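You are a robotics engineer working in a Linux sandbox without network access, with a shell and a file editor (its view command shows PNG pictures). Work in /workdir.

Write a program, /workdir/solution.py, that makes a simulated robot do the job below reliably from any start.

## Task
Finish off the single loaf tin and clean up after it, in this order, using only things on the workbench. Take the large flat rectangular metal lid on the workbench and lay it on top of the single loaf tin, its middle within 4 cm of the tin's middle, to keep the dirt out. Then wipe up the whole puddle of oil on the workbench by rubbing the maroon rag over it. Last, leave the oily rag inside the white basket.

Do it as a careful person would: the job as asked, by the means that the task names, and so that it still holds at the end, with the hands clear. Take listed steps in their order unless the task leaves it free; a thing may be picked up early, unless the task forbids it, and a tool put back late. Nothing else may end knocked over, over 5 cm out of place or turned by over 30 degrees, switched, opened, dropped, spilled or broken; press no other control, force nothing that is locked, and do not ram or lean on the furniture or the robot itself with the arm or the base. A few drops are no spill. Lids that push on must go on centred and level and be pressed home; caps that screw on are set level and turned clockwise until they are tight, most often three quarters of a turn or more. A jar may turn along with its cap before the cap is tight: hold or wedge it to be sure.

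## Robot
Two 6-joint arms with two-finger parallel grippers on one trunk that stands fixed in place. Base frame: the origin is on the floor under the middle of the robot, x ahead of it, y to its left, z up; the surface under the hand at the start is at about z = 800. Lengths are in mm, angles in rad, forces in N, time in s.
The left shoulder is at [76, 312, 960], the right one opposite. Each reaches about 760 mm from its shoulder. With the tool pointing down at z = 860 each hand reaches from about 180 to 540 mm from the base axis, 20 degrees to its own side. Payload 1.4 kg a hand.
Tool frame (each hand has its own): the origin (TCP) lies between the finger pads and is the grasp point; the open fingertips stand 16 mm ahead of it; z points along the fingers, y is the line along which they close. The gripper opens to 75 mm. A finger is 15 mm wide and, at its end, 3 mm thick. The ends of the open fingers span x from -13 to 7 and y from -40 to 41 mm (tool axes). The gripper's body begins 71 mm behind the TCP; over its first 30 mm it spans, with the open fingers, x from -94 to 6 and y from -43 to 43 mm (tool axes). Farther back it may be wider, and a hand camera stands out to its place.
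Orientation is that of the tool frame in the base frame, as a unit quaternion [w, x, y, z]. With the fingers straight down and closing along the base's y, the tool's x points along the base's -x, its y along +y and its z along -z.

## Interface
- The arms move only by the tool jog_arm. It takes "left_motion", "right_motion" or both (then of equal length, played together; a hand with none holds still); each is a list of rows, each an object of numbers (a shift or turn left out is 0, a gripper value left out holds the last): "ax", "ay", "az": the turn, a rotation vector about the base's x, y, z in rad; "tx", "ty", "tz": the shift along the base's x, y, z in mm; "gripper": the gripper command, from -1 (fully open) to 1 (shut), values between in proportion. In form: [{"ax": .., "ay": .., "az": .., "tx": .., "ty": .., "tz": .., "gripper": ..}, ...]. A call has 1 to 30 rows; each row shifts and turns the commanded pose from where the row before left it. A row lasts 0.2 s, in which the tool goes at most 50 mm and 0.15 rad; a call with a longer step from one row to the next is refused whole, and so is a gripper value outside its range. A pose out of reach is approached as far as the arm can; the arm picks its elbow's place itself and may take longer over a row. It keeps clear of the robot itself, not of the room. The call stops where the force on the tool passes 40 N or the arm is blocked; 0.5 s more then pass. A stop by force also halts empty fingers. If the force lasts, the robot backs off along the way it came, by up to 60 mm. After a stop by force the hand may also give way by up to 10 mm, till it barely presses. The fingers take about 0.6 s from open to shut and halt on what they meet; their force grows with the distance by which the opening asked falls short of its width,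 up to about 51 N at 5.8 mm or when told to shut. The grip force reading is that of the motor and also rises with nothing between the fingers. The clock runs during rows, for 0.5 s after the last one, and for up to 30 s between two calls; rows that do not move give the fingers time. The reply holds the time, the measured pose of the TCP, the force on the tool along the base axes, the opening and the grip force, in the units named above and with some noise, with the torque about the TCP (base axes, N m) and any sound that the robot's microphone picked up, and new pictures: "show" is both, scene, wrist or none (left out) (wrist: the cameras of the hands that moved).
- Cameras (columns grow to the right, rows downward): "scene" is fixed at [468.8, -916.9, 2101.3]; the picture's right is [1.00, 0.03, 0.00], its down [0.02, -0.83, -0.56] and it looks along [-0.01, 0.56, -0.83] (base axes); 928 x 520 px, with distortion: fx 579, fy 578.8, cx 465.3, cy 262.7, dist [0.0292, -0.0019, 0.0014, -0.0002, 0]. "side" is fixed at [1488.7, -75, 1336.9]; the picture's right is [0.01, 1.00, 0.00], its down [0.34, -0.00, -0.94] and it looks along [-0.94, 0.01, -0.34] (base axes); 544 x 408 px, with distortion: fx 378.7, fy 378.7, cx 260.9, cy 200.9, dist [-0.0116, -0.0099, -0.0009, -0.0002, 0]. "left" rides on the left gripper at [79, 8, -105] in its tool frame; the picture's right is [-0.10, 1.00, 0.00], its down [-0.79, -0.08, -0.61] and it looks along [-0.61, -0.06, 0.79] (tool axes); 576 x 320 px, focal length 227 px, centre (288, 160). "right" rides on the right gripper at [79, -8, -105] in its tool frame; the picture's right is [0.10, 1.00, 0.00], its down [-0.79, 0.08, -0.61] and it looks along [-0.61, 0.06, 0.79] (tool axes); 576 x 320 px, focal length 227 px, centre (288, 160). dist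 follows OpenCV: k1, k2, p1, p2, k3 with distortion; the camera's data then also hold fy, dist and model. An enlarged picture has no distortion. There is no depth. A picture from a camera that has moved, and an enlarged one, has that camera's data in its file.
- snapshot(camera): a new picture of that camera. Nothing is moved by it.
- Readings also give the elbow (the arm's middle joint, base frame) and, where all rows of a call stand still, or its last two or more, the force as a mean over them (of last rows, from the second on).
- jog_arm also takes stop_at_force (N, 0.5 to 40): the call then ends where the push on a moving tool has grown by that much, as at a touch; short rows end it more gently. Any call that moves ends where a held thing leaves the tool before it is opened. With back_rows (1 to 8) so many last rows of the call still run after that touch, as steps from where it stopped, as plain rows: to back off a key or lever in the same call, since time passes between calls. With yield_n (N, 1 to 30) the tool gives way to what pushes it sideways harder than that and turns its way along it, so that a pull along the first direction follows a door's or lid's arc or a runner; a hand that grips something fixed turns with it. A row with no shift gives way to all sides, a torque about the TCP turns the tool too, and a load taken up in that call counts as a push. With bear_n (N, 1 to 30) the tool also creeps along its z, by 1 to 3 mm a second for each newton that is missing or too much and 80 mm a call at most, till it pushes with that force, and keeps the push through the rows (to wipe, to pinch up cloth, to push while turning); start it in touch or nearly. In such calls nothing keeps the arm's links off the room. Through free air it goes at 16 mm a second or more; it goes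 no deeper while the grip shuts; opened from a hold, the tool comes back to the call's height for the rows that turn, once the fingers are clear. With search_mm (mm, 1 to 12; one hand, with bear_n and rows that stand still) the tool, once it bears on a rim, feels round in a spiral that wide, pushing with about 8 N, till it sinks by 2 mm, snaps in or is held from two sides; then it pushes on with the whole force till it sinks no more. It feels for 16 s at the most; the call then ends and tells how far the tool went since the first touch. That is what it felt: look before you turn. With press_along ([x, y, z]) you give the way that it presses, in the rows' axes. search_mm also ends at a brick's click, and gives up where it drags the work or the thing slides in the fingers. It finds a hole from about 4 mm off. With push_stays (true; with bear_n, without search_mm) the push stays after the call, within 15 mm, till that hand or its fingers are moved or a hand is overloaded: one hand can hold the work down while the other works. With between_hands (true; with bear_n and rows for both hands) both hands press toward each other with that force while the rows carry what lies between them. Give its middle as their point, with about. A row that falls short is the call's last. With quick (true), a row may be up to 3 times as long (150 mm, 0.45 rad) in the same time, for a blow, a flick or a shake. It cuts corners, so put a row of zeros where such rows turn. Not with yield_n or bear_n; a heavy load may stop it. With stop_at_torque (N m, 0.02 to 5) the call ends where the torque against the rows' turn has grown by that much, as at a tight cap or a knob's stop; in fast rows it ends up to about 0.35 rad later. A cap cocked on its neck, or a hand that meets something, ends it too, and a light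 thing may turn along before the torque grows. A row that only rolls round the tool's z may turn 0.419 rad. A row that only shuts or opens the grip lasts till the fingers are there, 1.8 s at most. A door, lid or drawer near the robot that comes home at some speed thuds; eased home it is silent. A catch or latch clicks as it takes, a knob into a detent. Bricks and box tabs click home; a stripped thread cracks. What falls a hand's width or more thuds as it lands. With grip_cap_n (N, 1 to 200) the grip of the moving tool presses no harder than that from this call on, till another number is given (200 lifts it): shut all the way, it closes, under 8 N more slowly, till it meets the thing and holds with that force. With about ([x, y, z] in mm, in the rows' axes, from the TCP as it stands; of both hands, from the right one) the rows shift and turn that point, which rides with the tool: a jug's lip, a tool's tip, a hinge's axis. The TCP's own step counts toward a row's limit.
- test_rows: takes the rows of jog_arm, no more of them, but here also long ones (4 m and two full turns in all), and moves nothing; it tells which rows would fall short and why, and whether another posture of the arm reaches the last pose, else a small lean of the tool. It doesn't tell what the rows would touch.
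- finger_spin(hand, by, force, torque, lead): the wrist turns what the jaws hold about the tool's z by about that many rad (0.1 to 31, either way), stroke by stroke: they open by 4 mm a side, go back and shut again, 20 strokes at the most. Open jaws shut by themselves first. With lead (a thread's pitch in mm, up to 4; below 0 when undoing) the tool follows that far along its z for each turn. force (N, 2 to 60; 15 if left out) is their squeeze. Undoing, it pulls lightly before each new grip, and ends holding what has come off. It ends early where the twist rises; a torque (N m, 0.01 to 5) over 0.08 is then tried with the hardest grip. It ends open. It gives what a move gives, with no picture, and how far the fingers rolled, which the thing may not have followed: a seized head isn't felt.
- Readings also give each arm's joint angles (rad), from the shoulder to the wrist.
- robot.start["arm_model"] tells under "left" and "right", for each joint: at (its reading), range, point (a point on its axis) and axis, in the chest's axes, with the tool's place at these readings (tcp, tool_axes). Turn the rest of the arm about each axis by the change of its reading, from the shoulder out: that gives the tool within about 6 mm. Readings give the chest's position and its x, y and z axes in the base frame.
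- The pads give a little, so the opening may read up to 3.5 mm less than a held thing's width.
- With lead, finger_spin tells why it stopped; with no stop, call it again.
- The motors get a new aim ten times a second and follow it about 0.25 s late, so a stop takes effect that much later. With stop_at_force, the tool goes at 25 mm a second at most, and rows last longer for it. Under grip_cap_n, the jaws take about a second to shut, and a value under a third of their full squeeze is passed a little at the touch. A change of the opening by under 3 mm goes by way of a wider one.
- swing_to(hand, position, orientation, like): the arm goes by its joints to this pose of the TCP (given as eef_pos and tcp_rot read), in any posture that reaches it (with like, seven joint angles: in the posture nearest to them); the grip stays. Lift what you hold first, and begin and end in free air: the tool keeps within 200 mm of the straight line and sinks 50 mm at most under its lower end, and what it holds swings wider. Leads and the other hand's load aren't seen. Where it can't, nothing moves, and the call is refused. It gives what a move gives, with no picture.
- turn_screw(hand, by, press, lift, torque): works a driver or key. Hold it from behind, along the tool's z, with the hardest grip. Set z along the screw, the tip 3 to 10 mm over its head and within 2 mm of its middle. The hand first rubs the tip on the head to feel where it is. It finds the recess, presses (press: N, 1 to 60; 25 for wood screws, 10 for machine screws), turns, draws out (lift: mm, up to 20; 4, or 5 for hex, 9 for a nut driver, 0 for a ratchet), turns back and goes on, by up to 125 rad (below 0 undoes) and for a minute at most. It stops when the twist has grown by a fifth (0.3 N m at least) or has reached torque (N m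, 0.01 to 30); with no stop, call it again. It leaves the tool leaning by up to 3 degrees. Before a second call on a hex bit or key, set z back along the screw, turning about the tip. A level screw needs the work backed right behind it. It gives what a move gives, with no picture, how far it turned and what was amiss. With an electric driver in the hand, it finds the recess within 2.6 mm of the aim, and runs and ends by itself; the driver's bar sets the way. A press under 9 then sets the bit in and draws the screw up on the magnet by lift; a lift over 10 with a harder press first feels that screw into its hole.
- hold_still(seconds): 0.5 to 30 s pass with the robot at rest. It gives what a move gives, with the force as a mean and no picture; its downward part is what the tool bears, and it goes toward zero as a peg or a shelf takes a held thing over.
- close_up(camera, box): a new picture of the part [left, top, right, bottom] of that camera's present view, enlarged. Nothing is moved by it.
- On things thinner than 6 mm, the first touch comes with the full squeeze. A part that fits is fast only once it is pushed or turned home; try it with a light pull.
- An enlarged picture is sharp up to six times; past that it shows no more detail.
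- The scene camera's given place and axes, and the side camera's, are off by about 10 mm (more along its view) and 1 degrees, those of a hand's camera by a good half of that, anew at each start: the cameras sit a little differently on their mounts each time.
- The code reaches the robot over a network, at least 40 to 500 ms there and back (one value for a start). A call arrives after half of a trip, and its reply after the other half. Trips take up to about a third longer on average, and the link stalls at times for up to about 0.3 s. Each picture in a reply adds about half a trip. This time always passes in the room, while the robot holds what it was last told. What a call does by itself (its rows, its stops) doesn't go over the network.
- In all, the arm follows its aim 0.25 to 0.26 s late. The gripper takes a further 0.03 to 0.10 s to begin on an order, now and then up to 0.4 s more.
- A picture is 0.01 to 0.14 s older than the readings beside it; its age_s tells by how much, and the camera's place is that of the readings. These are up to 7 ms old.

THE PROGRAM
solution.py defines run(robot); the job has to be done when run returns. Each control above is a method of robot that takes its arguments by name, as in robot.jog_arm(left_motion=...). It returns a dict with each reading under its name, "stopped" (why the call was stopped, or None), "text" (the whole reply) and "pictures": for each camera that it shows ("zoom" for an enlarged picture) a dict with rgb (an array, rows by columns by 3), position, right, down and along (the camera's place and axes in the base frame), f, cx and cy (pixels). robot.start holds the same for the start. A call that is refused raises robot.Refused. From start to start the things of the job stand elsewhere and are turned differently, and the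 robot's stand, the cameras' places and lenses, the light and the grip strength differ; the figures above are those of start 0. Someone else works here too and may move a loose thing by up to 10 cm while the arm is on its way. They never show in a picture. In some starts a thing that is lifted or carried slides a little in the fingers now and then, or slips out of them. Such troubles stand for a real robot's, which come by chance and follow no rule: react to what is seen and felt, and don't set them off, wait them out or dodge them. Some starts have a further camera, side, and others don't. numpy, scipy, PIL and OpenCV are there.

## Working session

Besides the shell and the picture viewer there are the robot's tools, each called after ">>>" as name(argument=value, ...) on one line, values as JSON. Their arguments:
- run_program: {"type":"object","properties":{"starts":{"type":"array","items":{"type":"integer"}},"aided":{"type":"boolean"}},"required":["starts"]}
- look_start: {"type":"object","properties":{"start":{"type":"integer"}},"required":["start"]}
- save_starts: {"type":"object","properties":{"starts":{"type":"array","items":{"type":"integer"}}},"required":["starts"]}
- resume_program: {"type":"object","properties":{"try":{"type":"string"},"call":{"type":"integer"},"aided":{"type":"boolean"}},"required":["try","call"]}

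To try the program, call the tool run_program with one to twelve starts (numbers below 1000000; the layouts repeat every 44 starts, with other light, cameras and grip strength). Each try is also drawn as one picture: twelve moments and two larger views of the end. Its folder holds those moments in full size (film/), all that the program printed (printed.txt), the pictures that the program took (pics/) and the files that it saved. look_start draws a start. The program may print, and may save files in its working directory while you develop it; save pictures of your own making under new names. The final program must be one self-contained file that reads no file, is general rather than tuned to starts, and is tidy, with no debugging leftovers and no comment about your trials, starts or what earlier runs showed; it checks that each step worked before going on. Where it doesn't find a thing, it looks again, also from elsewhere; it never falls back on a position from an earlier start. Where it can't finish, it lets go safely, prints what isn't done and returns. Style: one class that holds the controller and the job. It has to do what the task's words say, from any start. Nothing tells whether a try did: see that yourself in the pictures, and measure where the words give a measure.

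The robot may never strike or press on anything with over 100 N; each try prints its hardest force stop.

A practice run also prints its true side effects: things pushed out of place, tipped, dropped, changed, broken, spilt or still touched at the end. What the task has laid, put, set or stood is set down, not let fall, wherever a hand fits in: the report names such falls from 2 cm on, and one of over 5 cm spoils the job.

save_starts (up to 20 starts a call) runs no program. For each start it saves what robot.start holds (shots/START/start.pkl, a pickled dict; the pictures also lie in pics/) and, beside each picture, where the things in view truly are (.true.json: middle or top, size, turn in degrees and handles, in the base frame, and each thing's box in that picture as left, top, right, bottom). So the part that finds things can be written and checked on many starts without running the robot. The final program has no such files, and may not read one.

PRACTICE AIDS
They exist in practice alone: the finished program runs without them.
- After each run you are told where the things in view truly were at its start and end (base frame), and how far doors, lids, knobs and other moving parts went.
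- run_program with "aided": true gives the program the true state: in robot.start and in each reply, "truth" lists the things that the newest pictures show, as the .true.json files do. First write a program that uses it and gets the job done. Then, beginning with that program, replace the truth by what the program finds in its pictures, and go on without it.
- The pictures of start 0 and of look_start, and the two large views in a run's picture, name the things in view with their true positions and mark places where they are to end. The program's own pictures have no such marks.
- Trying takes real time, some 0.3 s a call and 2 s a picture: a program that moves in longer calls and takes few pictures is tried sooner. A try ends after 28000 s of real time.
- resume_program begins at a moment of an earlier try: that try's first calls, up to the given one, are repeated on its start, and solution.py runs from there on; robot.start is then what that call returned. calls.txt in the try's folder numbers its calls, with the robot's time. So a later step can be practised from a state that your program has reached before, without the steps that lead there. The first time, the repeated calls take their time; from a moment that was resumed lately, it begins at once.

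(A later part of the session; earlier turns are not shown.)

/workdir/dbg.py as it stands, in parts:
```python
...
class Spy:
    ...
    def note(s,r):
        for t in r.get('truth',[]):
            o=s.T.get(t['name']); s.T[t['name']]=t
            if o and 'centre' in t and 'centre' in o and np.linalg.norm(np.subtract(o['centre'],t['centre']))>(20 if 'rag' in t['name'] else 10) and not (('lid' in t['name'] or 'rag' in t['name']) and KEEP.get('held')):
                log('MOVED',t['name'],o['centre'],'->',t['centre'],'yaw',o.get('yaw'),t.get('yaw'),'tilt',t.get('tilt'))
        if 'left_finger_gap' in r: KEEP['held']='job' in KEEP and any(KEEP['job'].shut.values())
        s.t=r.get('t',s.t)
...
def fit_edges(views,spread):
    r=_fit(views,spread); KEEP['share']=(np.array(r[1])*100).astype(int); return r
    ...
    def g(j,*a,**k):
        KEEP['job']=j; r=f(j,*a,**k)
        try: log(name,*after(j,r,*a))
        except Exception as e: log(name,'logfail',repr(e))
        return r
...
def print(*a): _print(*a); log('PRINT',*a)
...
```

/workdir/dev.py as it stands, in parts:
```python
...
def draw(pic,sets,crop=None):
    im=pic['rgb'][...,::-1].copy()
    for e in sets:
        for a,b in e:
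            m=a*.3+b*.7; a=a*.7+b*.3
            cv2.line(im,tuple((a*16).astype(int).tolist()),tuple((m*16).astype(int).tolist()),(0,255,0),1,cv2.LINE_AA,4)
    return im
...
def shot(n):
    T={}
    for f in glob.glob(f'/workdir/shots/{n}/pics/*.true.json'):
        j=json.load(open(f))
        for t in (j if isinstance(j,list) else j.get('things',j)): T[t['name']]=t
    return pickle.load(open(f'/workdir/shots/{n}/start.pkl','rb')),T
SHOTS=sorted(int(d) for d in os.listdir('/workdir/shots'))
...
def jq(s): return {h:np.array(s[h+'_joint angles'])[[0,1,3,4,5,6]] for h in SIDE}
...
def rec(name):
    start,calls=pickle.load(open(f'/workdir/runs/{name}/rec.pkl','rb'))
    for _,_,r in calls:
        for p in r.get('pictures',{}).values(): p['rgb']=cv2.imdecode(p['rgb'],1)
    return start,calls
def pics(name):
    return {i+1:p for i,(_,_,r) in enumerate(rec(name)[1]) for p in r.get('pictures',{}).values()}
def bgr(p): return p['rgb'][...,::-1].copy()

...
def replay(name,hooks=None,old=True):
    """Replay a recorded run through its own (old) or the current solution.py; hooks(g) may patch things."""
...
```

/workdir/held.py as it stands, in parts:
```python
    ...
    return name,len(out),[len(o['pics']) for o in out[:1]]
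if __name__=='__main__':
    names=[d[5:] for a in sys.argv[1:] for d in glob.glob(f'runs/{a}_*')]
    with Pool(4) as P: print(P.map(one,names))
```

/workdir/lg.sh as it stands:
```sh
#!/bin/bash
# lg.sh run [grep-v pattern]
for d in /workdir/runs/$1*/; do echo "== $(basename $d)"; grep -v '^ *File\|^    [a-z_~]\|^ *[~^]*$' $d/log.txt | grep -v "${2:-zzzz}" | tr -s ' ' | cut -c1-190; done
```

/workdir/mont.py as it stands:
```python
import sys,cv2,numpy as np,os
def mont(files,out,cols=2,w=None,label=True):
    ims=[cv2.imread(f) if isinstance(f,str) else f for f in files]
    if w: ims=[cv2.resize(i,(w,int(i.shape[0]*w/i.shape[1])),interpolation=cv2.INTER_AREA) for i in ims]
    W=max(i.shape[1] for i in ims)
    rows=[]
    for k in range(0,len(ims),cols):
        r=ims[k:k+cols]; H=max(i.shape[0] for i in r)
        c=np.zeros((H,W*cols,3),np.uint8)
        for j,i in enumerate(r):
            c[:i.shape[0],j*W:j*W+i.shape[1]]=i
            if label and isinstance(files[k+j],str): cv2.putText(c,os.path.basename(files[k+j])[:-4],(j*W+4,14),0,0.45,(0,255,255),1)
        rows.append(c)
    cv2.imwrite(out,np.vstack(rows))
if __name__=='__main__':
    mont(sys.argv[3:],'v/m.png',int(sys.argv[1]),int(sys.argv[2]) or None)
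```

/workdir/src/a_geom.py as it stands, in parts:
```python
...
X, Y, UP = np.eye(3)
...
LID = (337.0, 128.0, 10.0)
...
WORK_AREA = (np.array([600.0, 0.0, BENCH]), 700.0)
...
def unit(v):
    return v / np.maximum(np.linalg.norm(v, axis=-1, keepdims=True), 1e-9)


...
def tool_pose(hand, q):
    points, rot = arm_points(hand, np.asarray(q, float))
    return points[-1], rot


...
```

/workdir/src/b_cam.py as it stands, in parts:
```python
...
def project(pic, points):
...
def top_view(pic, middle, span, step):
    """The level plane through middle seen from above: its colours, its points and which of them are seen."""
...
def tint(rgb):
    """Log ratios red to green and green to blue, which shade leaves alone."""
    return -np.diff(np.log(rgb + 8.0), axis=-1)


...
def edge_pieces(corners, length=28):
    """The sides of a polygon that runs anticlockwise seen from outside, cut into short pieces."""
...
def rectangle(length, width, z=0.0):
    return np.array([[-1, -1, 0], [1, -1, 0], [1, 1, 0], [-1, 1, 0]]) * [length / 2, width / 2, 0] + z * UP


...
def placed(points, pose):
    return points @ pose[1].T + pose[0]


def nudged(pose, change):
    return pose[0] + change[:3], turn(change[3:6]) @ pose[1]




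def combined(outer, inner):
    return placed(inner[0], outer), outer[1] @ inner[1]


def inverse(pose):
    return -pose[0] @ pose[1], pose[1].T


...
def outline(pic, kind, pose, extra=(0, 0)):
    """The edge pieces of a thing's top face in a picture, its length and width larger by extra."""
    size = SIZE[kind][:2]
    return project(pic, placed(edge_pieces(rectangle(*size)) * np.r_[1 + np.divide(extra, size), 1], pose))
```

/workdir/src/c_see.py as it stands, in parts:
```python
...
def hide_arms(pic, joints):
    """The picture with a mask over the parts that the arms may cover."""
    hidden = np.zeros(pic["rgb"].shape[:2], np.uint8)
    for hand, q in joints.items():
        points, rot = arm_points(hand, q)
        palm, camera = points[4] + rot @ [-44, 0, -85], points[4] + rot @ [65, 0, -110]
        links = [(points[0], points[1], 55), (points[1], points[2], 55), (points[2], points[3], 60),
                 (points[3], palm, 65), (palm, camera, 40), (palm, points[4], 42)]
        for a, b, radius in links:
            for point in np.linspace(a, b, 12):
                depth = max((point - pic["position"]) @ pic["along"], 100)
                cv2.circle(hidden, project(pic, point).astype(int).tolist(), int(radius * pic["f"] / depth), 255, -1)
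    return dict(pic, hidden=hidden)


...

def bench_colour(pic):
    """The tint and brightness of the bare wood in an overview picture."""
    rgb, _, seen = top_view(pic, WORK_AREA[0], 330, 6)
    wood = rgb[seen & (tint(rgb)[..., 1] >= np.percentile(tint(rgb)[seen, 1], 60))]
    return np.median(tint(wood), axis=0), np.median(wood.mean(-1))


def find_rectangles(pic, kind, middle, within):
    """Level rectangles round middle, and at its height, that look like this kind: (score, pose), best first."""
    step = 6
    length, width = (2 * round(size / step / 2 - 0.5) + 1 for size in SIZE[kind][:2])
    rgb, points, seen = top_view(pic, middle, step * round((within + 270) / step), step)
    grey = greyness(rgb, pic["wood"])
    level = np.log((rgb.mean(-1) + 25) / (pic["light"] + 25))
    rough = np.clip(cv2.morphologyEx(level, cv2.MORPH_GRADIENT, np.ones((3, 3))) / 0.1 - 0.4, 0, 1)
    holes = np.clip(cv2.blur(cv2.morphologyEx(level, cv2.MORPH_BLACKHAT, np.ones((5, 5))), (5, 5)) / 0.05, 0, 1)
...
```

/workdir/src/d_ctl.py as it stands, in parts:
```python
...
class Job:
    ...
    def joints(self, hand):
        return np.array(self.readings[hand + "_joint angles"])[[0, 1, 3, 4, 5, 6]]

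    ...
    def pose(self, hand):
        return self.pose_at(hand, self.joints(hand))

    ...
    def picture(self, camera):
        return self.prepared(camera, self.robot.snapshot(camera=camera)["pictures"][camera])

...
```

```bash
cd /workdir && cat > ev.py <<'E'
from dev import *
import sys
from multiprocessing import Pool
print([n for n in SHOTS if 'side' not in shot(n)[0]['pictures']])
def lid_pieces(pic,pose,flange):
    top=edge_pieces(rectangle(*LID[:2]))
    if not flange: return top
    eye=placed(pic['position'],inverse(pose))
    out=np.cross(unit(top[:,1]-top[:,0]),UP)
    low=top[(np.sum(out*unit(eye-top[:,0]),-1)>flange)&(out[:,0]>-.5)]-LID[2]*UP
    return np.r_[top,low]
def meas(pics,guess,spread,flange):
    views=[]
    for pic in pics:
        P=lid_pieces(pic,guess,flange)
        views.append((pic,'lid',lambda x,pic=pic,P=P:project(pic,placed(P*np.r_[1+x[6:]/LID[:2],1],nudged(guess,x)))))
    x,sh=fit_edges(views,[*spread,1,.7]); return nudged(guess,x),max(sh)
def seq(D,ncam,flange,spreads):
    hold=D[0]['first']; E=[]
    for d in D:
        exp=combined(d['tool'],hold); exp[0][2]=combined(d['tool'],d['first'])[0][2]
        for sp,th in spreads:
            lid,sh=meas(d['pics'][:ncam],exp,sp,flange)
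            if sh>th: hold=combined(inverse(d['tool']),lid); break
        E.append(np.r_[combined(d['tool'],hold)[0]-d['true'][0],sh])
    return np.array(E)
W=[15,15,6,.05,.05,.1]; N=[4,4,3,.03,.03,.03]
V={'old':(0,[(W,.65)]),'fl':(.2,[(W,.65)]),'tight':(0,[(N,.92),(W,.65)]),'fl+tight':(.2,[(N,.85),(W,.6)])}
def one(f):
    D=pickle.load(open(f,'rb')); s=f[7:-4].ljust(12)
    for nc in (2,1):
        for k,v in V.items():
            E=seq(D,nc,*v); s+=' %5.1f/%3d'%(np.linalg.norm(E[:,:3],axis=1).max(),100*E[:,3].min())
        s+=' |'
    return s+' kin %.1f'%max(np.linalg.norm((combined(d['tool'],d['first'])[0]-d['true'][0])) for d in D)
if __name__=='__main__':
    print(list(V))
    with Pool(2) as P: print('\n'.join(P.map(one,sorted(glob.glob('v/held_*.pkl')))))
E
time OMP_NUM_THREADS=1 python3 ev.py
```

```text
[]
['old', 'fl', 'tight', 'fl+tight']
015_start0     1.1/100   1.3/ 82   1.1/100   1.1/ 84 |   6.0/ 92   6.6/ 77   7.8/ 92   6.9/ 80 | kin 12.4
015_start1     1.7/100   2.0/ 85   1.6/100   3.5/ 85 |  19.2/100  13.8/ 85  18.7/100  14.2/ 85 | kin 13.6
015_start2     2.6/100   2.7/ 93   2.5/100   2.7/ 93 |  21.1/100  14.3/ 92  20.8/100  17.5/ 92 | kin 18.9
016_start10    4.2/ 96   3.9/ 76   4.2/ 96   3.9/ 76 |   6.3/ 96   7.2/ 64   6.3/ 96   7.1/ 64 | kin 9.1
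016_start3     1.6/100   3.2/ 90   1.7/100   3.2/ 93 |  13.4/ 85  11.8/ 60  13.9/ 85  11.5/ 60 | kin 9.2
016_start4     1.5/100   1.4/ 84   1.4/100   1.3/ 84 |   8.6/ 96  13.2/ 82   6.5/ 96   3.0/ 84 | kin 4.4
016_start5     3.6/100   4.4/ 51   3.7/100   4.4/ 77 |  11.2/100   9.3/ 60   9.5/100   8.8/ 70 | kin 9.2
016_start6     1.6/ 96   3.3/ 69  12.8/ 96   2.9/ 69 |  26.1/ 96  25.3/ 71  21.6/ 96  24.5/ 71 | kin 17.9
016_start7     1.6/100   1.8/ 97   1.5/100   2.0/ 97 |  25.1/100  20.3/ 75  11.5/100   7.4/ 75 | kin 8.7
016_start8     2.1/ 96   2.3/ 76   2.1/ 96   2.3/ 76 |  10.2/ 92  10.8/ 69   9.5/ 89  10.8/ 69 | kin 8.6
016_start9     1.3/100   1.9/ 84   1.3/100   1.9/ 84 |   7.3/100  24.4/ 80   9.7/100   7.6/ 80 | kin 12.3
017_start11    2.8/ 96   2.8/ 87   2.7/ 96   2.8/ 87 |   4.7/ 92   4.2/ 61   4.8/ 92   6.6/ 61 | kin 4.9
017_start16    2.1/100   2.3/ 80   2.4/100   2.2/ 80 |  10.2/100  21.5/ 62  12.2/100  22.4/ 62 | kin 14.8
017_start18    3.2/100   3.8/ 84   3.0/100   3.6/ 84 |   4.3/ 96  15.7/ 68   2.3/ 96   6.2/ 68 | kin 5.8
017_start21    3.3/100   3.1/ 84   3.4/100   3.2/ 84 |   4.7/ 89   9.8/ 60   7.0/ 89   7.6/ 60 | kin 14.5
017_start22    0.9/100   4.5/ 85   0.9/100   1.4/ 85 |   3.2/100   4.7/ 70   7.1/100   6.6/ 70 | kin 12.1
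017_start24    2.5/100   2.4/ 84   2.6/100   2.5/ 84 |   7.9/ 85  12.3/ 53   7.2/ 85  15.7/ 53 | kin 7.6
017_start26   10.2/100   1.5/ 73   0.8/100   1.5/ 73 |   2.1/100   1.5/ 73   2.4/100   1.5/ 73 | kin 4.4
017_start27    2.8/100   2.6/ 86   2.8/100   2.5/ 86 |  30.3/ 57  27.0/ 67  30.3/ 57  27.0/ 67 | kin 44.9
017_start28   22.7/ 91   1.8/ 80   1.8/100   1.7/ 80 |  16.3/100  12.3/ 68  10.5/100  12.3/ 68 | kin 6.0
017_start32    1.8/100   2.0/ 85   1.8/100   2.1/ 85 |   2.7/ 92  16.6/ 71   3.2/ 96  16.6/ 71 | kin 6.6
real	1m5.454s
user	1m47.182s
sys	0m5.943s
```

```bash
cd /workdir && ./lg.sh 017_start27 'locate\|true_cam' | head -11; ./lg.sh 016_start6 'locate\|true_cam' | head -11;  grep -h true_arm runs/01[567]_*/log.txt | tr -s ' ' | cut -d' ' -f5- | uniq
```

```text
== 017_start27
 9.3 #22 lid_is_on False [100 100]
 23.2 #30 true_arm [ 0.6 -0. -0.5 -3.2 3.3 6.8] [-1.9 -1.7 -1.2] [86] [-9.6 0.9 13. ]
 36.0 #41 see_held_lid [-28.7 310.1 53.3] [ -9.6 645.5 53. ] roll -0.96 tcp [-145.8 -1. -9.4] [100 100] err [-0.5 -1. -0.9]
 39.3 #46 see_held_lid [-96. 138.3 46.2] [109.2 404.4 49.1] roll 1.53 tcp [-132.5 4.6 -11.1] [100 100] err [ 0.2 -2.8 -0.3]
 44.0 #49 see_held_lid [-178.1 -20.3 55.8] [157.8 -24.6 52.6] roll -0.17 tcp [-117.1 28. -13.6] [ 80 100] err [ 1.3 -1.1 1.2]
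 46.3 #52 see_held_lid [-157.4 -1.3 36.5] [178.6 -1.6 31.9] roll 0.06 tcp [-117.5 27.2 -13.7] [ 96 100] err [ 0.9 -1. 1.2]
 48.0 #55 see_held_lid [-157.3 -1.1 29.7] [178.7 -1.1 23.9] roll 0.22 tcp [-117.8 27.2 -13.4] [ 88 100] err [ 1. -0.7 0.8]
 49.8 #58 see_held_lid [-156.6 -0. 24.1] [178.7 -0.2 2.6] roll -0.52 tcp [-117. 28.3 -13.2] [ 88 100] err [ 1.2 -0.7 1.4]
 52.9 #61 see_held_lid [-158.2 3. 21.2] [177.3 -0.4 2.8] roll -0.44 tcp [-118.3 27.2 -13. ] [ 92 100] err [ 0.7 -1.4 1. ]
 68.3 #71 lid_is_on True [ 91 100]
== 016_start6
 9.1 #22 lid_is_on False [100 73]
 22.8 #30 true_arm [-0.8 0.6 -0. 1.2 -1.9 -0.1] [ 3.6 1.5 -0.4] [100] [6. 0. 0.6]
 33.5 #39 see_held_lid [-70. 317.7 45.2] [-70.8 653.5 35.2] roll -0.70 tcp [-146.3 -0.3 0.9] [100 100] err [-0.5 0.2 0.2]
 36.8 #44 see_held_lid [-109.5 164.2 42.1] [ 87.5 436.4 42.7] roll 2.21 tcp [-151. -0.4 5.8] [100 82] err [-1.1 -1.2 0.4]
 41.6 #47 see_held_lid [-160.7 2.8 49.7] [174.4 -3.5 25.6] roll -0.47 tcp [-152.2 -1.3 7.1] [92 96] err [0.3 0.1 0.7]
 43.5 #50 see_held_lid [-157.5 1.9 30.3] [178.3 -1.9 20.1] roll 0.76 tcp [-153.5 -3.1 7.6] [100 88] err [-0.2 0.4 1.2]
 45.0 #53 see_held_lid [-155.2 2.4 27.2] [180.8 3.9 20.4] roll 0.09 tcp [-154.3 -4. 6.5] [100 84] err [-0.8 -0.4 0.8]
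 46.9 #56 see_held_lid [-156. 0.6 24.9] [179.6 5.1 8.5] roll -0.85 tcp [-154.1 -3.2 7.7] [100 96] err [-0.8 -0.7 0.7]
 49.8 #59 see_held_lid [-159.3 -1.5 24.1] [176. -2.8 1.6] roll 0.10 tcp [-154.4 -4.3 7.5] [96 88] err [-0.2 0.3 0.9]
 53.6 #61 MOVED large tin lid [614.0, -121.0, 914.0] -> [613.0, -120.0, 907.0] yaw -90.00 -90.00 tilt 0
[ 1.6 -1.1 0.9 -2.2 4. -2. ] [-8.6 -1.4 0.2] [95] [ 1.4 -1.8 8.8]
[-0.5 -0.1 0.6 -2.2 -2.4 2.5] [-2.4 3.3 -0.9] [94] [ 5.1 2.3 -0.4]
[-1. 1. -1. 3.8 -1.7 -3.9] [ 7.3 -0.3 0.5] [100] [-0.3 -3.7 -2.6]
[ 0.2 0.5 -0.5 1.7 1.1 -1. ] [ 2.8 -2.6 0.2] [100] [ 8.8 0.9 -7.8]
[-0.1 -0.7 1. -2.2 -1.9 0.2] [-4.8 3.2 -0.2] [100] [-4. 10.4 6.8]
[ 0.2 -0.4 0.5 -1.4 0.2 0.4] [-3.1 1. -0.2] [100] [ 2.2 0.1 -4.4]
[ 0.1 -0.2 0.3 -0.4 -1.2 -0.8] [-1.5 1.2 -0. ] [100] [ 2. 3.5 -5. ]
[-0.8 0.6 -0. 1.2 -1.9 -0.1] [ 3.6 1.5 -0.4] [100] [6. 0. 0.6]
[ 0.1 -0.3 0.5 -1.8 0.9 2.2] [-3.1 0.8 -0.5] [100] [-8.6 2.9 8.3]
[-0.6 0. 0.1 0.3 -2.5 -1.1] [0.9 2. 0.1] [100] [-1.9 -0.3 -3.7]
[ 0.2 -1.2 1.1 -3. 0.1 -2.7] [-8.9 3.4 -0.1] [100] [ 1.4 -1.3 -3.4]
[-0.5 -0. 0.4 -0.9 -1.8 1. ] [-0.7 2.5 -0.4] [100] [ 5.1 1.3 -3.3]
[0. 0. 0. 0. 0. 0.] [0. 0. 0.] [0] [-6.3 4.6 5.4]
[-0.3 -0.1 0.1 0.1 -0.7 -1. ] [0.3 1.3 0.2] [100] [ 2.7 -2.5 -7. ]
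[ 0.4 -0.1 -0.1 0.7 0.4 -2.5] [-0.3 -1.1 0.5] [100] [-1.5 1. -3.5]
[-0.9 0.5 -0.3 1.6 -2.7 -1. ] [4.4 1.3 0.1] [100] [ 0.6 2.4 -5.7]
[-1. 0.3 -0.5 2.6 -3.2 -5.2] [5.1 2.3 0.9] [100] [-6.7 -0.7 6.3]
[ 0.2 0.3 -0.6 1.8 0.7 -2.7] [ 2.6 -2.2 0.6] [100] [ 4.6 -3.2 0.6]
[-0.2 0.2 -0.3 1.1 -0.6 -0.8] [ 2.2 -0.1 0.2] [95] [12.3 -7.4 -9.2]
[ 0.6 -0. -0.5 -3.2 3.3 6.8] [-1.9 -1.7 -1.2] [86] [-9.6 0.9 13. ]
[-0.3 -0.1 0.2 -0.7 -0.9 0.8] [-0. 1.6 -0.3] [100] [-2.2 -3.7 -0.5]
[0. 0. 0. 0. 0. 0.] [0. 0. 0.] [26] [ 5.1 2.7 -3.4]
[0. 0. 0. 0. 0. 0.] [0. 0. 0.] [33] [ 5.1 2.7 -3.4]
[0. 0. 0. 0. 0. 0.] [0. 0. 0.] [26] [ 5.1 2.7 -3.4]
[-0.5 0.6 -0.2 0.9 -1. 2.3] [ 3.2 0.4 -0.4] [100] [ 6.2 4.3 -8.8]
```

>>> save_starts(starts=[44,89,134,1323,4404,44005,440006,880007])

```text
shots/44: start.pkl, pics/000_scene.true.json, pics/000_right.true.json, pics/000_left.true.json, pics/000_side.true.json
shots/89: start.pkl, pics/000_scene.true.json, pics/000_right.true.json, pics/000_left.true.json, pics/000_side.true.json
shots/134: start.pkl, pics/000_scene.true.json, pics/000_right.true.json, pics/000_left.true.json, pics/000_side.true.json
shots/1323: start.pkl, pics/000_scene.true.json, pics/000_right.true.json, pics/000_left.true.json, pics/000_side.true.json
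shots/4404: start.pkl, pics/000_scene.true.json, pics/000_right.true.json, pics/000_left.true.json, pics/000_side.true.json
shots/44005: start.pkl, pics/000_scene.true.json, pics/000_right.true.json, pics/000_left.true.json, pics/000_side.true.json
shots/440006: start.pkl, pics/000_scene.true.json, pics/000_right.true.json, pics/000_left.true.json, pics/000_side.true.json
shots/880007: start.pkl, pics/000_scene.true.json, pics/000_right.true.json, pics/000_left.true.json, pics/000_side.true.json
```

```bash
cd /workdir && cat > x.py <<'E'
from dev import *
def bc(pic):
    rgb, _, seen = top_view(pic, WORK_AREA[0]+200*Y, 400, 6)
    colours=rgb[seen]; wood=np.array([.2,.28])
    for width in (0.14,0.1,0.07,0.05):
        alike=colours[np.linalg.norm(tint(colours)-wood,axis=-1)<width]
        wood=np.median(tint(alike),axis=0)
    return wood,np.median(alike.mean(-1)),len(alike)
for n in SHOTS:
    s,T=shot(n); o=''
    for c in ('scene','side','left','right'):
        p=s['pictures'][c]
        if c in('scene','side'): p=hide_arms(p,jq(s))
        a=bench_colour(p); b=bc(p); o+=' | %2d %2d %3d > %2d %2d %3d %5d'%(*(a[0]*100),a[1],*np.nan_to_num(b[0]*100),np.nan_to_num(b[1]),b[2])
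    print(n,o)
for n in (12,31,27,28,26):
    p=pics(f'017_start{n}')[30]; print(n,bench_colour(p)[0]*100,bc(p)[0]*100,bc(p)[1:])
E
python3 x.py 2>/dev/null
```

```text
0  | 17 27 130 > 17 28 127  9502 | 27 31 135 > 27 31 135  8814 | 17 19 159 > 18 23 149  3055 | 15 13  94 > 22 28  96   869
1  | 22 29 145 > 22 29 147  9410 | 18 26 144 > 18 26 139  7583 | 29 31 115 > 29 32 126  4846 | 22 28 155 > 22 28 156  2985
2  | 11 18 115 > 10 17 119 10227 | 15 20 121 > 15 20 118 10649 | 10 11 133 > 13 18 121  2222 |  5  3  79 > 19 21 115   539
3  | 21 27 170 > 21 26 178  6594 | 28 29 157 > 27 28 157  9763 | 17 16 151 > 20 26 135  1987 | 20 29 148 > 20 29 153  2805
4  | 17 22 134 > 18 22 133  9985 | 19 24 133 > 19 24 133  9741 | 13 11 163 > 17 22 138  1833 | 16 20 104 > 18 23 117  1188
5  | 19 26 101 > 19 25 109  6192 | 22 32 123 > 23 32 118  7931 |  9 18 155 > 11 21 141  2355 | 19 27 133 > 19 27 135  2898
6  | 19 26 135 > 19 25 143  9721 | 20 29 140 > 21 28 138  8756 | 14 16 122 > 17 24 134  2257 | 15 14  90 > 25 33  92   542
7  | 21 27 108 > 22 28 107  6874 | 22 30 135 > 23 29 131  8764 | 11  9 132 > 16 23 113  2023 | 18 25 143 > 18 25 149  2210
8  | 22 29 127 > 21 27 134  9196 | 26 30 134 > 26 30 134  8829 | 17 24 151 > 17 25 163  4881 | 20 26 144 > 20 26 148  2610
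9  | 21 24 116 > 22 26 123  6748 | 24 26 160 > 24 26 158  8660 | 19 18 159 > 21 23 145  2138 | 22 27 126 > 22 27 131  2591
10  | 18 19 117 > 17 18 127  6897 | 12 19 124 > 12 19 119  8953 | 14 17 142 > 15 19 137  2596 | 17 21 134 > 17 21 136  2610
11  | 20 27 141 > 20 27 142  6553 | 22 30 136 > 22 30 135  8100 | 19 23 125 > 19 24 137  4724 | 13 23 110 > 14 24 115  2509
12  | 16 21 110 > 16 21 113  7241 | 20 28 128 > 21 28 127  9199 | 20 24 128 > 19 24 139  4431 |  3  3  89 > 18 23 126    69
13  | 19 30 139 > 19 29 143  8293 | 18 28 140 > 18 28 142  7912 | 16 24 129 > 15 24 153  4232 | 19 25 152 > 19 24 155  2813
14  | 23 27 141 > 23 27 140  7588 | 18 24 120 > 18 23 117  8386 | 13 17 140 > 13 18 140  2654 | 19 25 143 > 19 25 146  3113
16  | 20 26 153 > 20 27 152  6310 | 18 26 122 > 18 26 122  7099 | 10 11 137 > 13 21 132  1955 |  8 12  86 > 16 23 100  1105
17  | 15 20 151 > 15 20 152  7766 | 14 21 146 > 14 21 145  9971 | 16 18 172 > 17 20 164  2891 | 13 17 166 > 13 17 175  2522
18  | 18 28 139 > 18 28 140  7956 | 19 29 125 > 19 28 124  8980 | 17 20 165 > 18 24 150  2513 | 17 24 151 > 17 24 153  2457
20  | 19 25 136 > 19 26 135  7295 | 21 26 136 > 21 25 130  7897 | 15 17 126 > 19 26 109  2297 |  0  1  75 > 14 23  77   607
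21  | 18 21 130 > 17 20 132  9062 | 20 25 149 > 20 24 156  9859 | 13  9 181 > 18 18 159  2001 |  4  2  81 > 16 20 111   479
22  | 11 18 161 > 11 19 159  8725 | 12 18 149 > 12 18 154  9705 | 16 16 165 > 19 22 166  2339 |  3  2  98 > 16 21 121   794
23  | 19 27 144 > 19 27 145  7011 | 19 26 131 > 20 26 130  8396 | 11 13 168 > 14 22 144  2373 | 17 24 158 > 17 24 162  2706
24  | 21 27 151 > 21 27 152  6662 | 19 25 142 > 19 25 140  8109 | 13 17 187 > 15 20 170  2648 | 16 20 122 > 18 24 145  1717
25  | 17 25 157 > 17 25 158  8591 | 19 27 134 > 19 26 140  8765 | 17 22 148 > 18 25 150  2719 | 16 25  98 > 18 26 102  1851
26  | 17 20 113 > 17 19 116  7798 | 16 24 121 > 17 26 128  6337 | 18 23 121 > 18 24 132  2210 | 18 29 108 > 18 29 109  2914
27  | 20 29 129 > 20 28 127  6871 | 22 30 122 > 22 30 121  7313 | 23 28 113 > 24 29 133  3613 | 23 28 137 > 23 28 139  2473
28  | 18 21 136 > 18 21 141  8059 | 17 23 141 > 17 22 143  8540 | 13 20 158 > 14 23 156  2987 |  4  3 114 > 19 22 127   302
29  | 19 27 150 > 19 27 151 10583 | 20 31 142 > 20 30 152 10010 | 16 19 176 > 18 25 153  2470 | 18 25 162 > 18 25 168  2390
30  |  8 19 139 >  9 19 135  8617 | 19 24 149 > 19 24 144  6737 | 17 16 174 > 19 22 143  2092 |  6  3  94 > 20 25  95   475
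31  | 21 28 117 > 22 28 108  7062 | 19 27 118 > 19 27 117  7397 | 14 22 119 > 16 23 111  4194 | 12 22 114 > 12 22 129  2345
32  | 14 20 127 > 14 20 126  7291 | 14 22 138 > 15 22 136  9654 | 11 10 178 > 15 20 148  1629 |  5  1 107 > 12 12 110   632
44  | 14 23 129 > 14 24 127  8468 | 17 27 136 > 18 26 138  8852 | 15 19 144 > 15 21 137  3044 | 11 15 101 > 17 25 102  1236
89  | 17 24 139 > 17 24 139  7225 | 20 27 145 > 20 27 144  8121 | 18 25 125 > 18 26 144  4732 | 16 24 133 > 16 24 137  2571
134  | 18 26 136 > 18 26 139 10424 | 19 27 135 > 19 26 138  9319 | 17 17 125 > 20 25 124  2148 |  8  6 104 > 20 23 140   869
1323  | 19 24 119 > 20 25 115  8647 | 20 29 134 > 20 28 133  8989 | 17 18 148 > 20 25 125  1968 | 18 24 123 > 18 24 129  2588
4404  | 17 20 130 > 17 19 140  6193 | 28 27 140 > 28 27 139  8551 | 11  7 176 > 16 22 148  1757 | 16 18 116 > 18 20 136  1129
44005  | 19 27 157 > 19 27 158  7436 | 18 27 112 > 18 27 112  7354 | 17 26 131 > 17 26 146  4883 | 15 22 145 > 15 22 148  3027
440006  | 18 25 156 > 18 25 157 10290 | 15 25 149 > 15 24 152  9722 | 13 10 122 > 21 25 139  1973 |  2  5 104 > 16 29  95   195
880007  | 18 26 168 > 17 26 170  7208 | 20 27 158 > 20 27 153  8414 | 15 16 141 > 17 24 125  2372 | 18 26 169 > 18 26 172  2571
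12 [9.4 6.9] [19.4 21.2] (np.float32(96.94844), 404)
31 [11.6 11.3] [16.7 20.2] (np.float32(108.46341), 946)
27 [21.5 25.3] [22.1 26.1] (np.float32(137.04851), 1299)
28 [14.5 19.4] [15.  21.3] (np.float32(127.44934), 1824)
26 [18.1 19.5] [19.  22.9] (np.float32(106.10278), 873)
```

```bash
cd /workdir && python3 - <<'E'
p='src/c_see.py'; s=open(p).read()
a=s.index('def bench_colour'); b=s.index('def find_rectangles')
s=s[:a]+'''def bench_colour(pic):
    """The tint and brightness of the bare wood: the commonest colour on the bench that is near a light brown."""
    rgb, _, seen = top_view(pic, WORK_AREA[0] + 200 * Y, 400, 6)
    tints, wood = tint(rgb), np.array([0.2, 0.28])
    for width in (0.1, 0.07, 0.05, 0.04):
        weights = seen * np.exp(-((tints - wood) ** 2).sum(-1) / width ** 2) + 1e-9
        wood = np.tensordot(weights, tints) / weights.sum()
    return wood, np.average(rgb.mean(-1), weights=weights)


'''+s[b:]
open(p,'w').write(s)
E
cat > arm.py <<'E'
# collect true_arm data
import sys,io,contextlib
from dev import *
from multiprocessing import Pool
def one(name):
    out={}
    def hooks(g):
        def ta(j,hand,kind,pose):
            out.update(pic=j.picture(hand),q=j.joints(hand),tool=j.pose(hand),lid=pose,start={k:v for k,v in j.robot.start.items() if k!='pictures'},spic=j.robot.start['pictures']['left'],mount=j.mount_error[hand]); raise SystemExit
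        g['Job'].true_arm=ta
    with contextlib.redirect_stdout(io.StringIO()): replay(name,hooks)
    s,C=rec(name); H=[]
    for n,kw,r in C:
        T={t['name']:t for t in r.get('truth',[])}.get('large tin lid')
        if n=='jog_arm' and 1<r['left_finger_gap']<3 and T and T['centre'][2]>918: H.append((jq(r)['left'],np.array(T['centre'])+[0,0,5],T['yaw']))
    out['H']=H
    pickle.dump(out,open(f'v/arm_{name}.pkl','wb'))
if __name__=='__main__':
    with Pool(2) as P: P.map(one,[d[5:] for a in sys.argv[1:] for d in glob.glob(f'runs/{a}_*')])
E
OMP_NUM_THREADS=1 python3 arm.py 015 016 017
cat > x.py <<'E'
from dev import *
ims=[]
for f in sorted(glob.glob('v/arm_*.pkl')):
    D=pickle.load(open(f,'rb')); w,l=bench_colour(D['spic']); pic=dict(D['pic'],wood=w,light=l); q,tool,pose=D['q'],D['tool'],D['lid']
    def dr(x):
        pos, rot = tool_pose('left', q + x[:6])
        return outline(pic, 'lid', combined(tool, combined(inverse((pos + x[6:], rot)), pose)))
    x,sh=fit_edges([(pic,'lid',dr)],[0.021, 0.021, 0.031, 0.044, 0.044, 0.044, 5, 5, 4])
    def kin(x):
        if not D['H']: return 0
        P=[(tool_pose('left',h[0]+x[:6])[0]+x[6:],tool_pose('left',h[0]+x[:6])[1]) for h in D['H']]
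        c=placed(D['H'][0][1],inverse(P[0])); return placed(c,P[2])-D['H'][2][1]
    print(f[6:-4],np.degrees(x[:6]),x[6:],int(sh[0]*100),kin(x),kin(0*x))
    if f[6:-4] in('017_start27','017_start12','017_start31','015_start2'):
        ims.append(draw(pic,[dr(x)]))
        im=bgr(D['spic']); t=tool_pose('left',jq(D['start'])['left']); p2=dict(D['spic'],position=D['spic']['position']+t[1]@D['mount'])
        for px in project(p2,placed(np.array([[6.7,s*39.1,13.7] for s in(-1,1)]),t)): cv2.circle(im,px.astype(int).tolist(),2,(0,255,0))
        ims.append(im)
mont(ims,'v/m.png',2)
E
python3 x.py
```

```text
015_start0 [ 1.6 -1.1  0.9 -2.2  4.  -2. ] [-8.6 -1.4  0.2] 95 [-1.8  7.5 -6.3] [  2.9  31.  -16. ]
015_start1 [-0.5 -0.1  0.6 -2.2 -2.4  2.5] [-2.4  3.3 -0.9] 94 [ 2.4 -3.7 10.8] [ 11.3 -10.    0.5]
015_start2 [-1.   1.  -1.   3.8 -1.7 -3.9] [ 7.3 -0.3  0.5] 100 [-8.7 -7.1 15. ] [-18.6 -21.2  34. ]
016_start10 [ 0.2  0.5 -0.5  1.7  1.1 -1.1] [ 2.8 -2.6  0.2] 100 [-1.6  0.4  4.6] [-9.1  2.  13.5]
016_start3 [-0.1 -0.7  1.  -2.2 -1.9  0.2] [-4.8  3.2 -0.2] 100 [-4.7 -3.3  8.2] [ 7.  -3.  -1.2]
016_start4 [ 0.2 -0.4  0.5 -1.4  0.2  0.4] [-3.1  1.  -0.2] 100 [-2.4 -0.   2.2] [ 2.2  3.2 -3.4]
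016_start5 [ 0.1 -0.2  0.3 -0.4 -1.2 -0.8] [-1.5  1.2 -0. ] 100 [ 0.6 -6.4  3.5] [ 3.8 -5.6  2.1]
016_start6 [-0.8  0.6 -0.   1.2 -1.9 -0.1] [ 3.6  1.5 -0.4] 100 [-5.   0.1 12.5] [ -6.2 -12.   22.5]
016_start7 [ 0.1 -0.3  0.5 -1.8  0.9  2.2] [-3.1  0.8 -0.5] 100 [-0.9  1.1  6.5] [ 3.9  4.4 -1.8]
016_start8 [-0.6  0.   0.1  0.3 -2.5 -1. ] [0.9 2.  0.1] 100 [1.  2.  4.1] [ 4.5 -7.3  6.3]
016_start9 [ 0.2 -1.2  1.1 -3.   0.1 -2.7] [-8.9  3.4 -0.1] 100 [2.9 6.7 5.4] [ 17.4  13.7 -11.4]
017_start11 [-0.5 -0.   0.4 -0.9 -1.8  1. ] [-0.7  2.5 -0.4] 100 [3.  1.8 5.1] [ 9.  -5.   2.2]
017_start12 [-0.3  0.8 -0.4  2.7 -0.5 -1.3] [ 5.6 -2.3  0.2] 100 0 0
017_start16 [-0.3 -0.1  0.1  0.1 -0.7 -1. ] [0.3 1.3 0.2] 100 [-4.2  0.1 11. ] [-2.4 -4.  11.8]
017_start18 [ 0.4 -0.1 -0.1  0.7  0.4 -2.5] [-0.3 -1.1  0.5] 100 [-0.3  0.9  3.6] [-2.5  6.9  6.4]
017_start21 [-0.9  0.5 -0.3  1.6 -2.8 -0.8] [4.5 1.4 0.1] 100 [-5.5 -4.3  7.9] [ -6.6 -15.9  14.7]
017_start22 [-1.   0.3 -0.5  2.6 -3.2 -5.2] [5.1 2.3 0.9] 100 [-3.5 -1.7 10.1] [ -6.9 -16.5  22.6]
017_start24 [ 0.2  0.3 -0.6  1.8  0.7 -2.6] [ 2.6 -2.2  0.6] 100 [-2.3 -1.4  3.8] [-9.4 -0.2 11.9]
017_start26 [-0.2  0.2 -0.3  1.1 -0.6 -0.8] [ 2.2 -0.1  0.2] 95 [ 0.  -0.4  0.7] [-0.3 -1.9  2.7]
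017_start27 [ 0.3  0.3 -0.9 -2.5  2.9  7.1] [ 0.5 -2.5 -1.2] 85 [ 33.8  33.2 -11.7] [ 27.   39.7 -27.7]
017_start28 [-0.3 -0.1  0.2 -0.7 -0.9  0.8] [-0.   1.6 -0.3] 100 [-2.   0.2  4.7] [ 0.5 -3.8  1.9]
017_start31 [-0.3  0.4 -0.3  2.1  0.6 -0.6] [ 3.1 -2.8  0.4] 100 0 0
017_start32 [-0.5  0.6 -0.2  0.9 -1.   2.3] [ 3.2  0.4 -0.4] 100 [-2.7 -5.3  4.6] [ -4.  -11.6   7.4]
```

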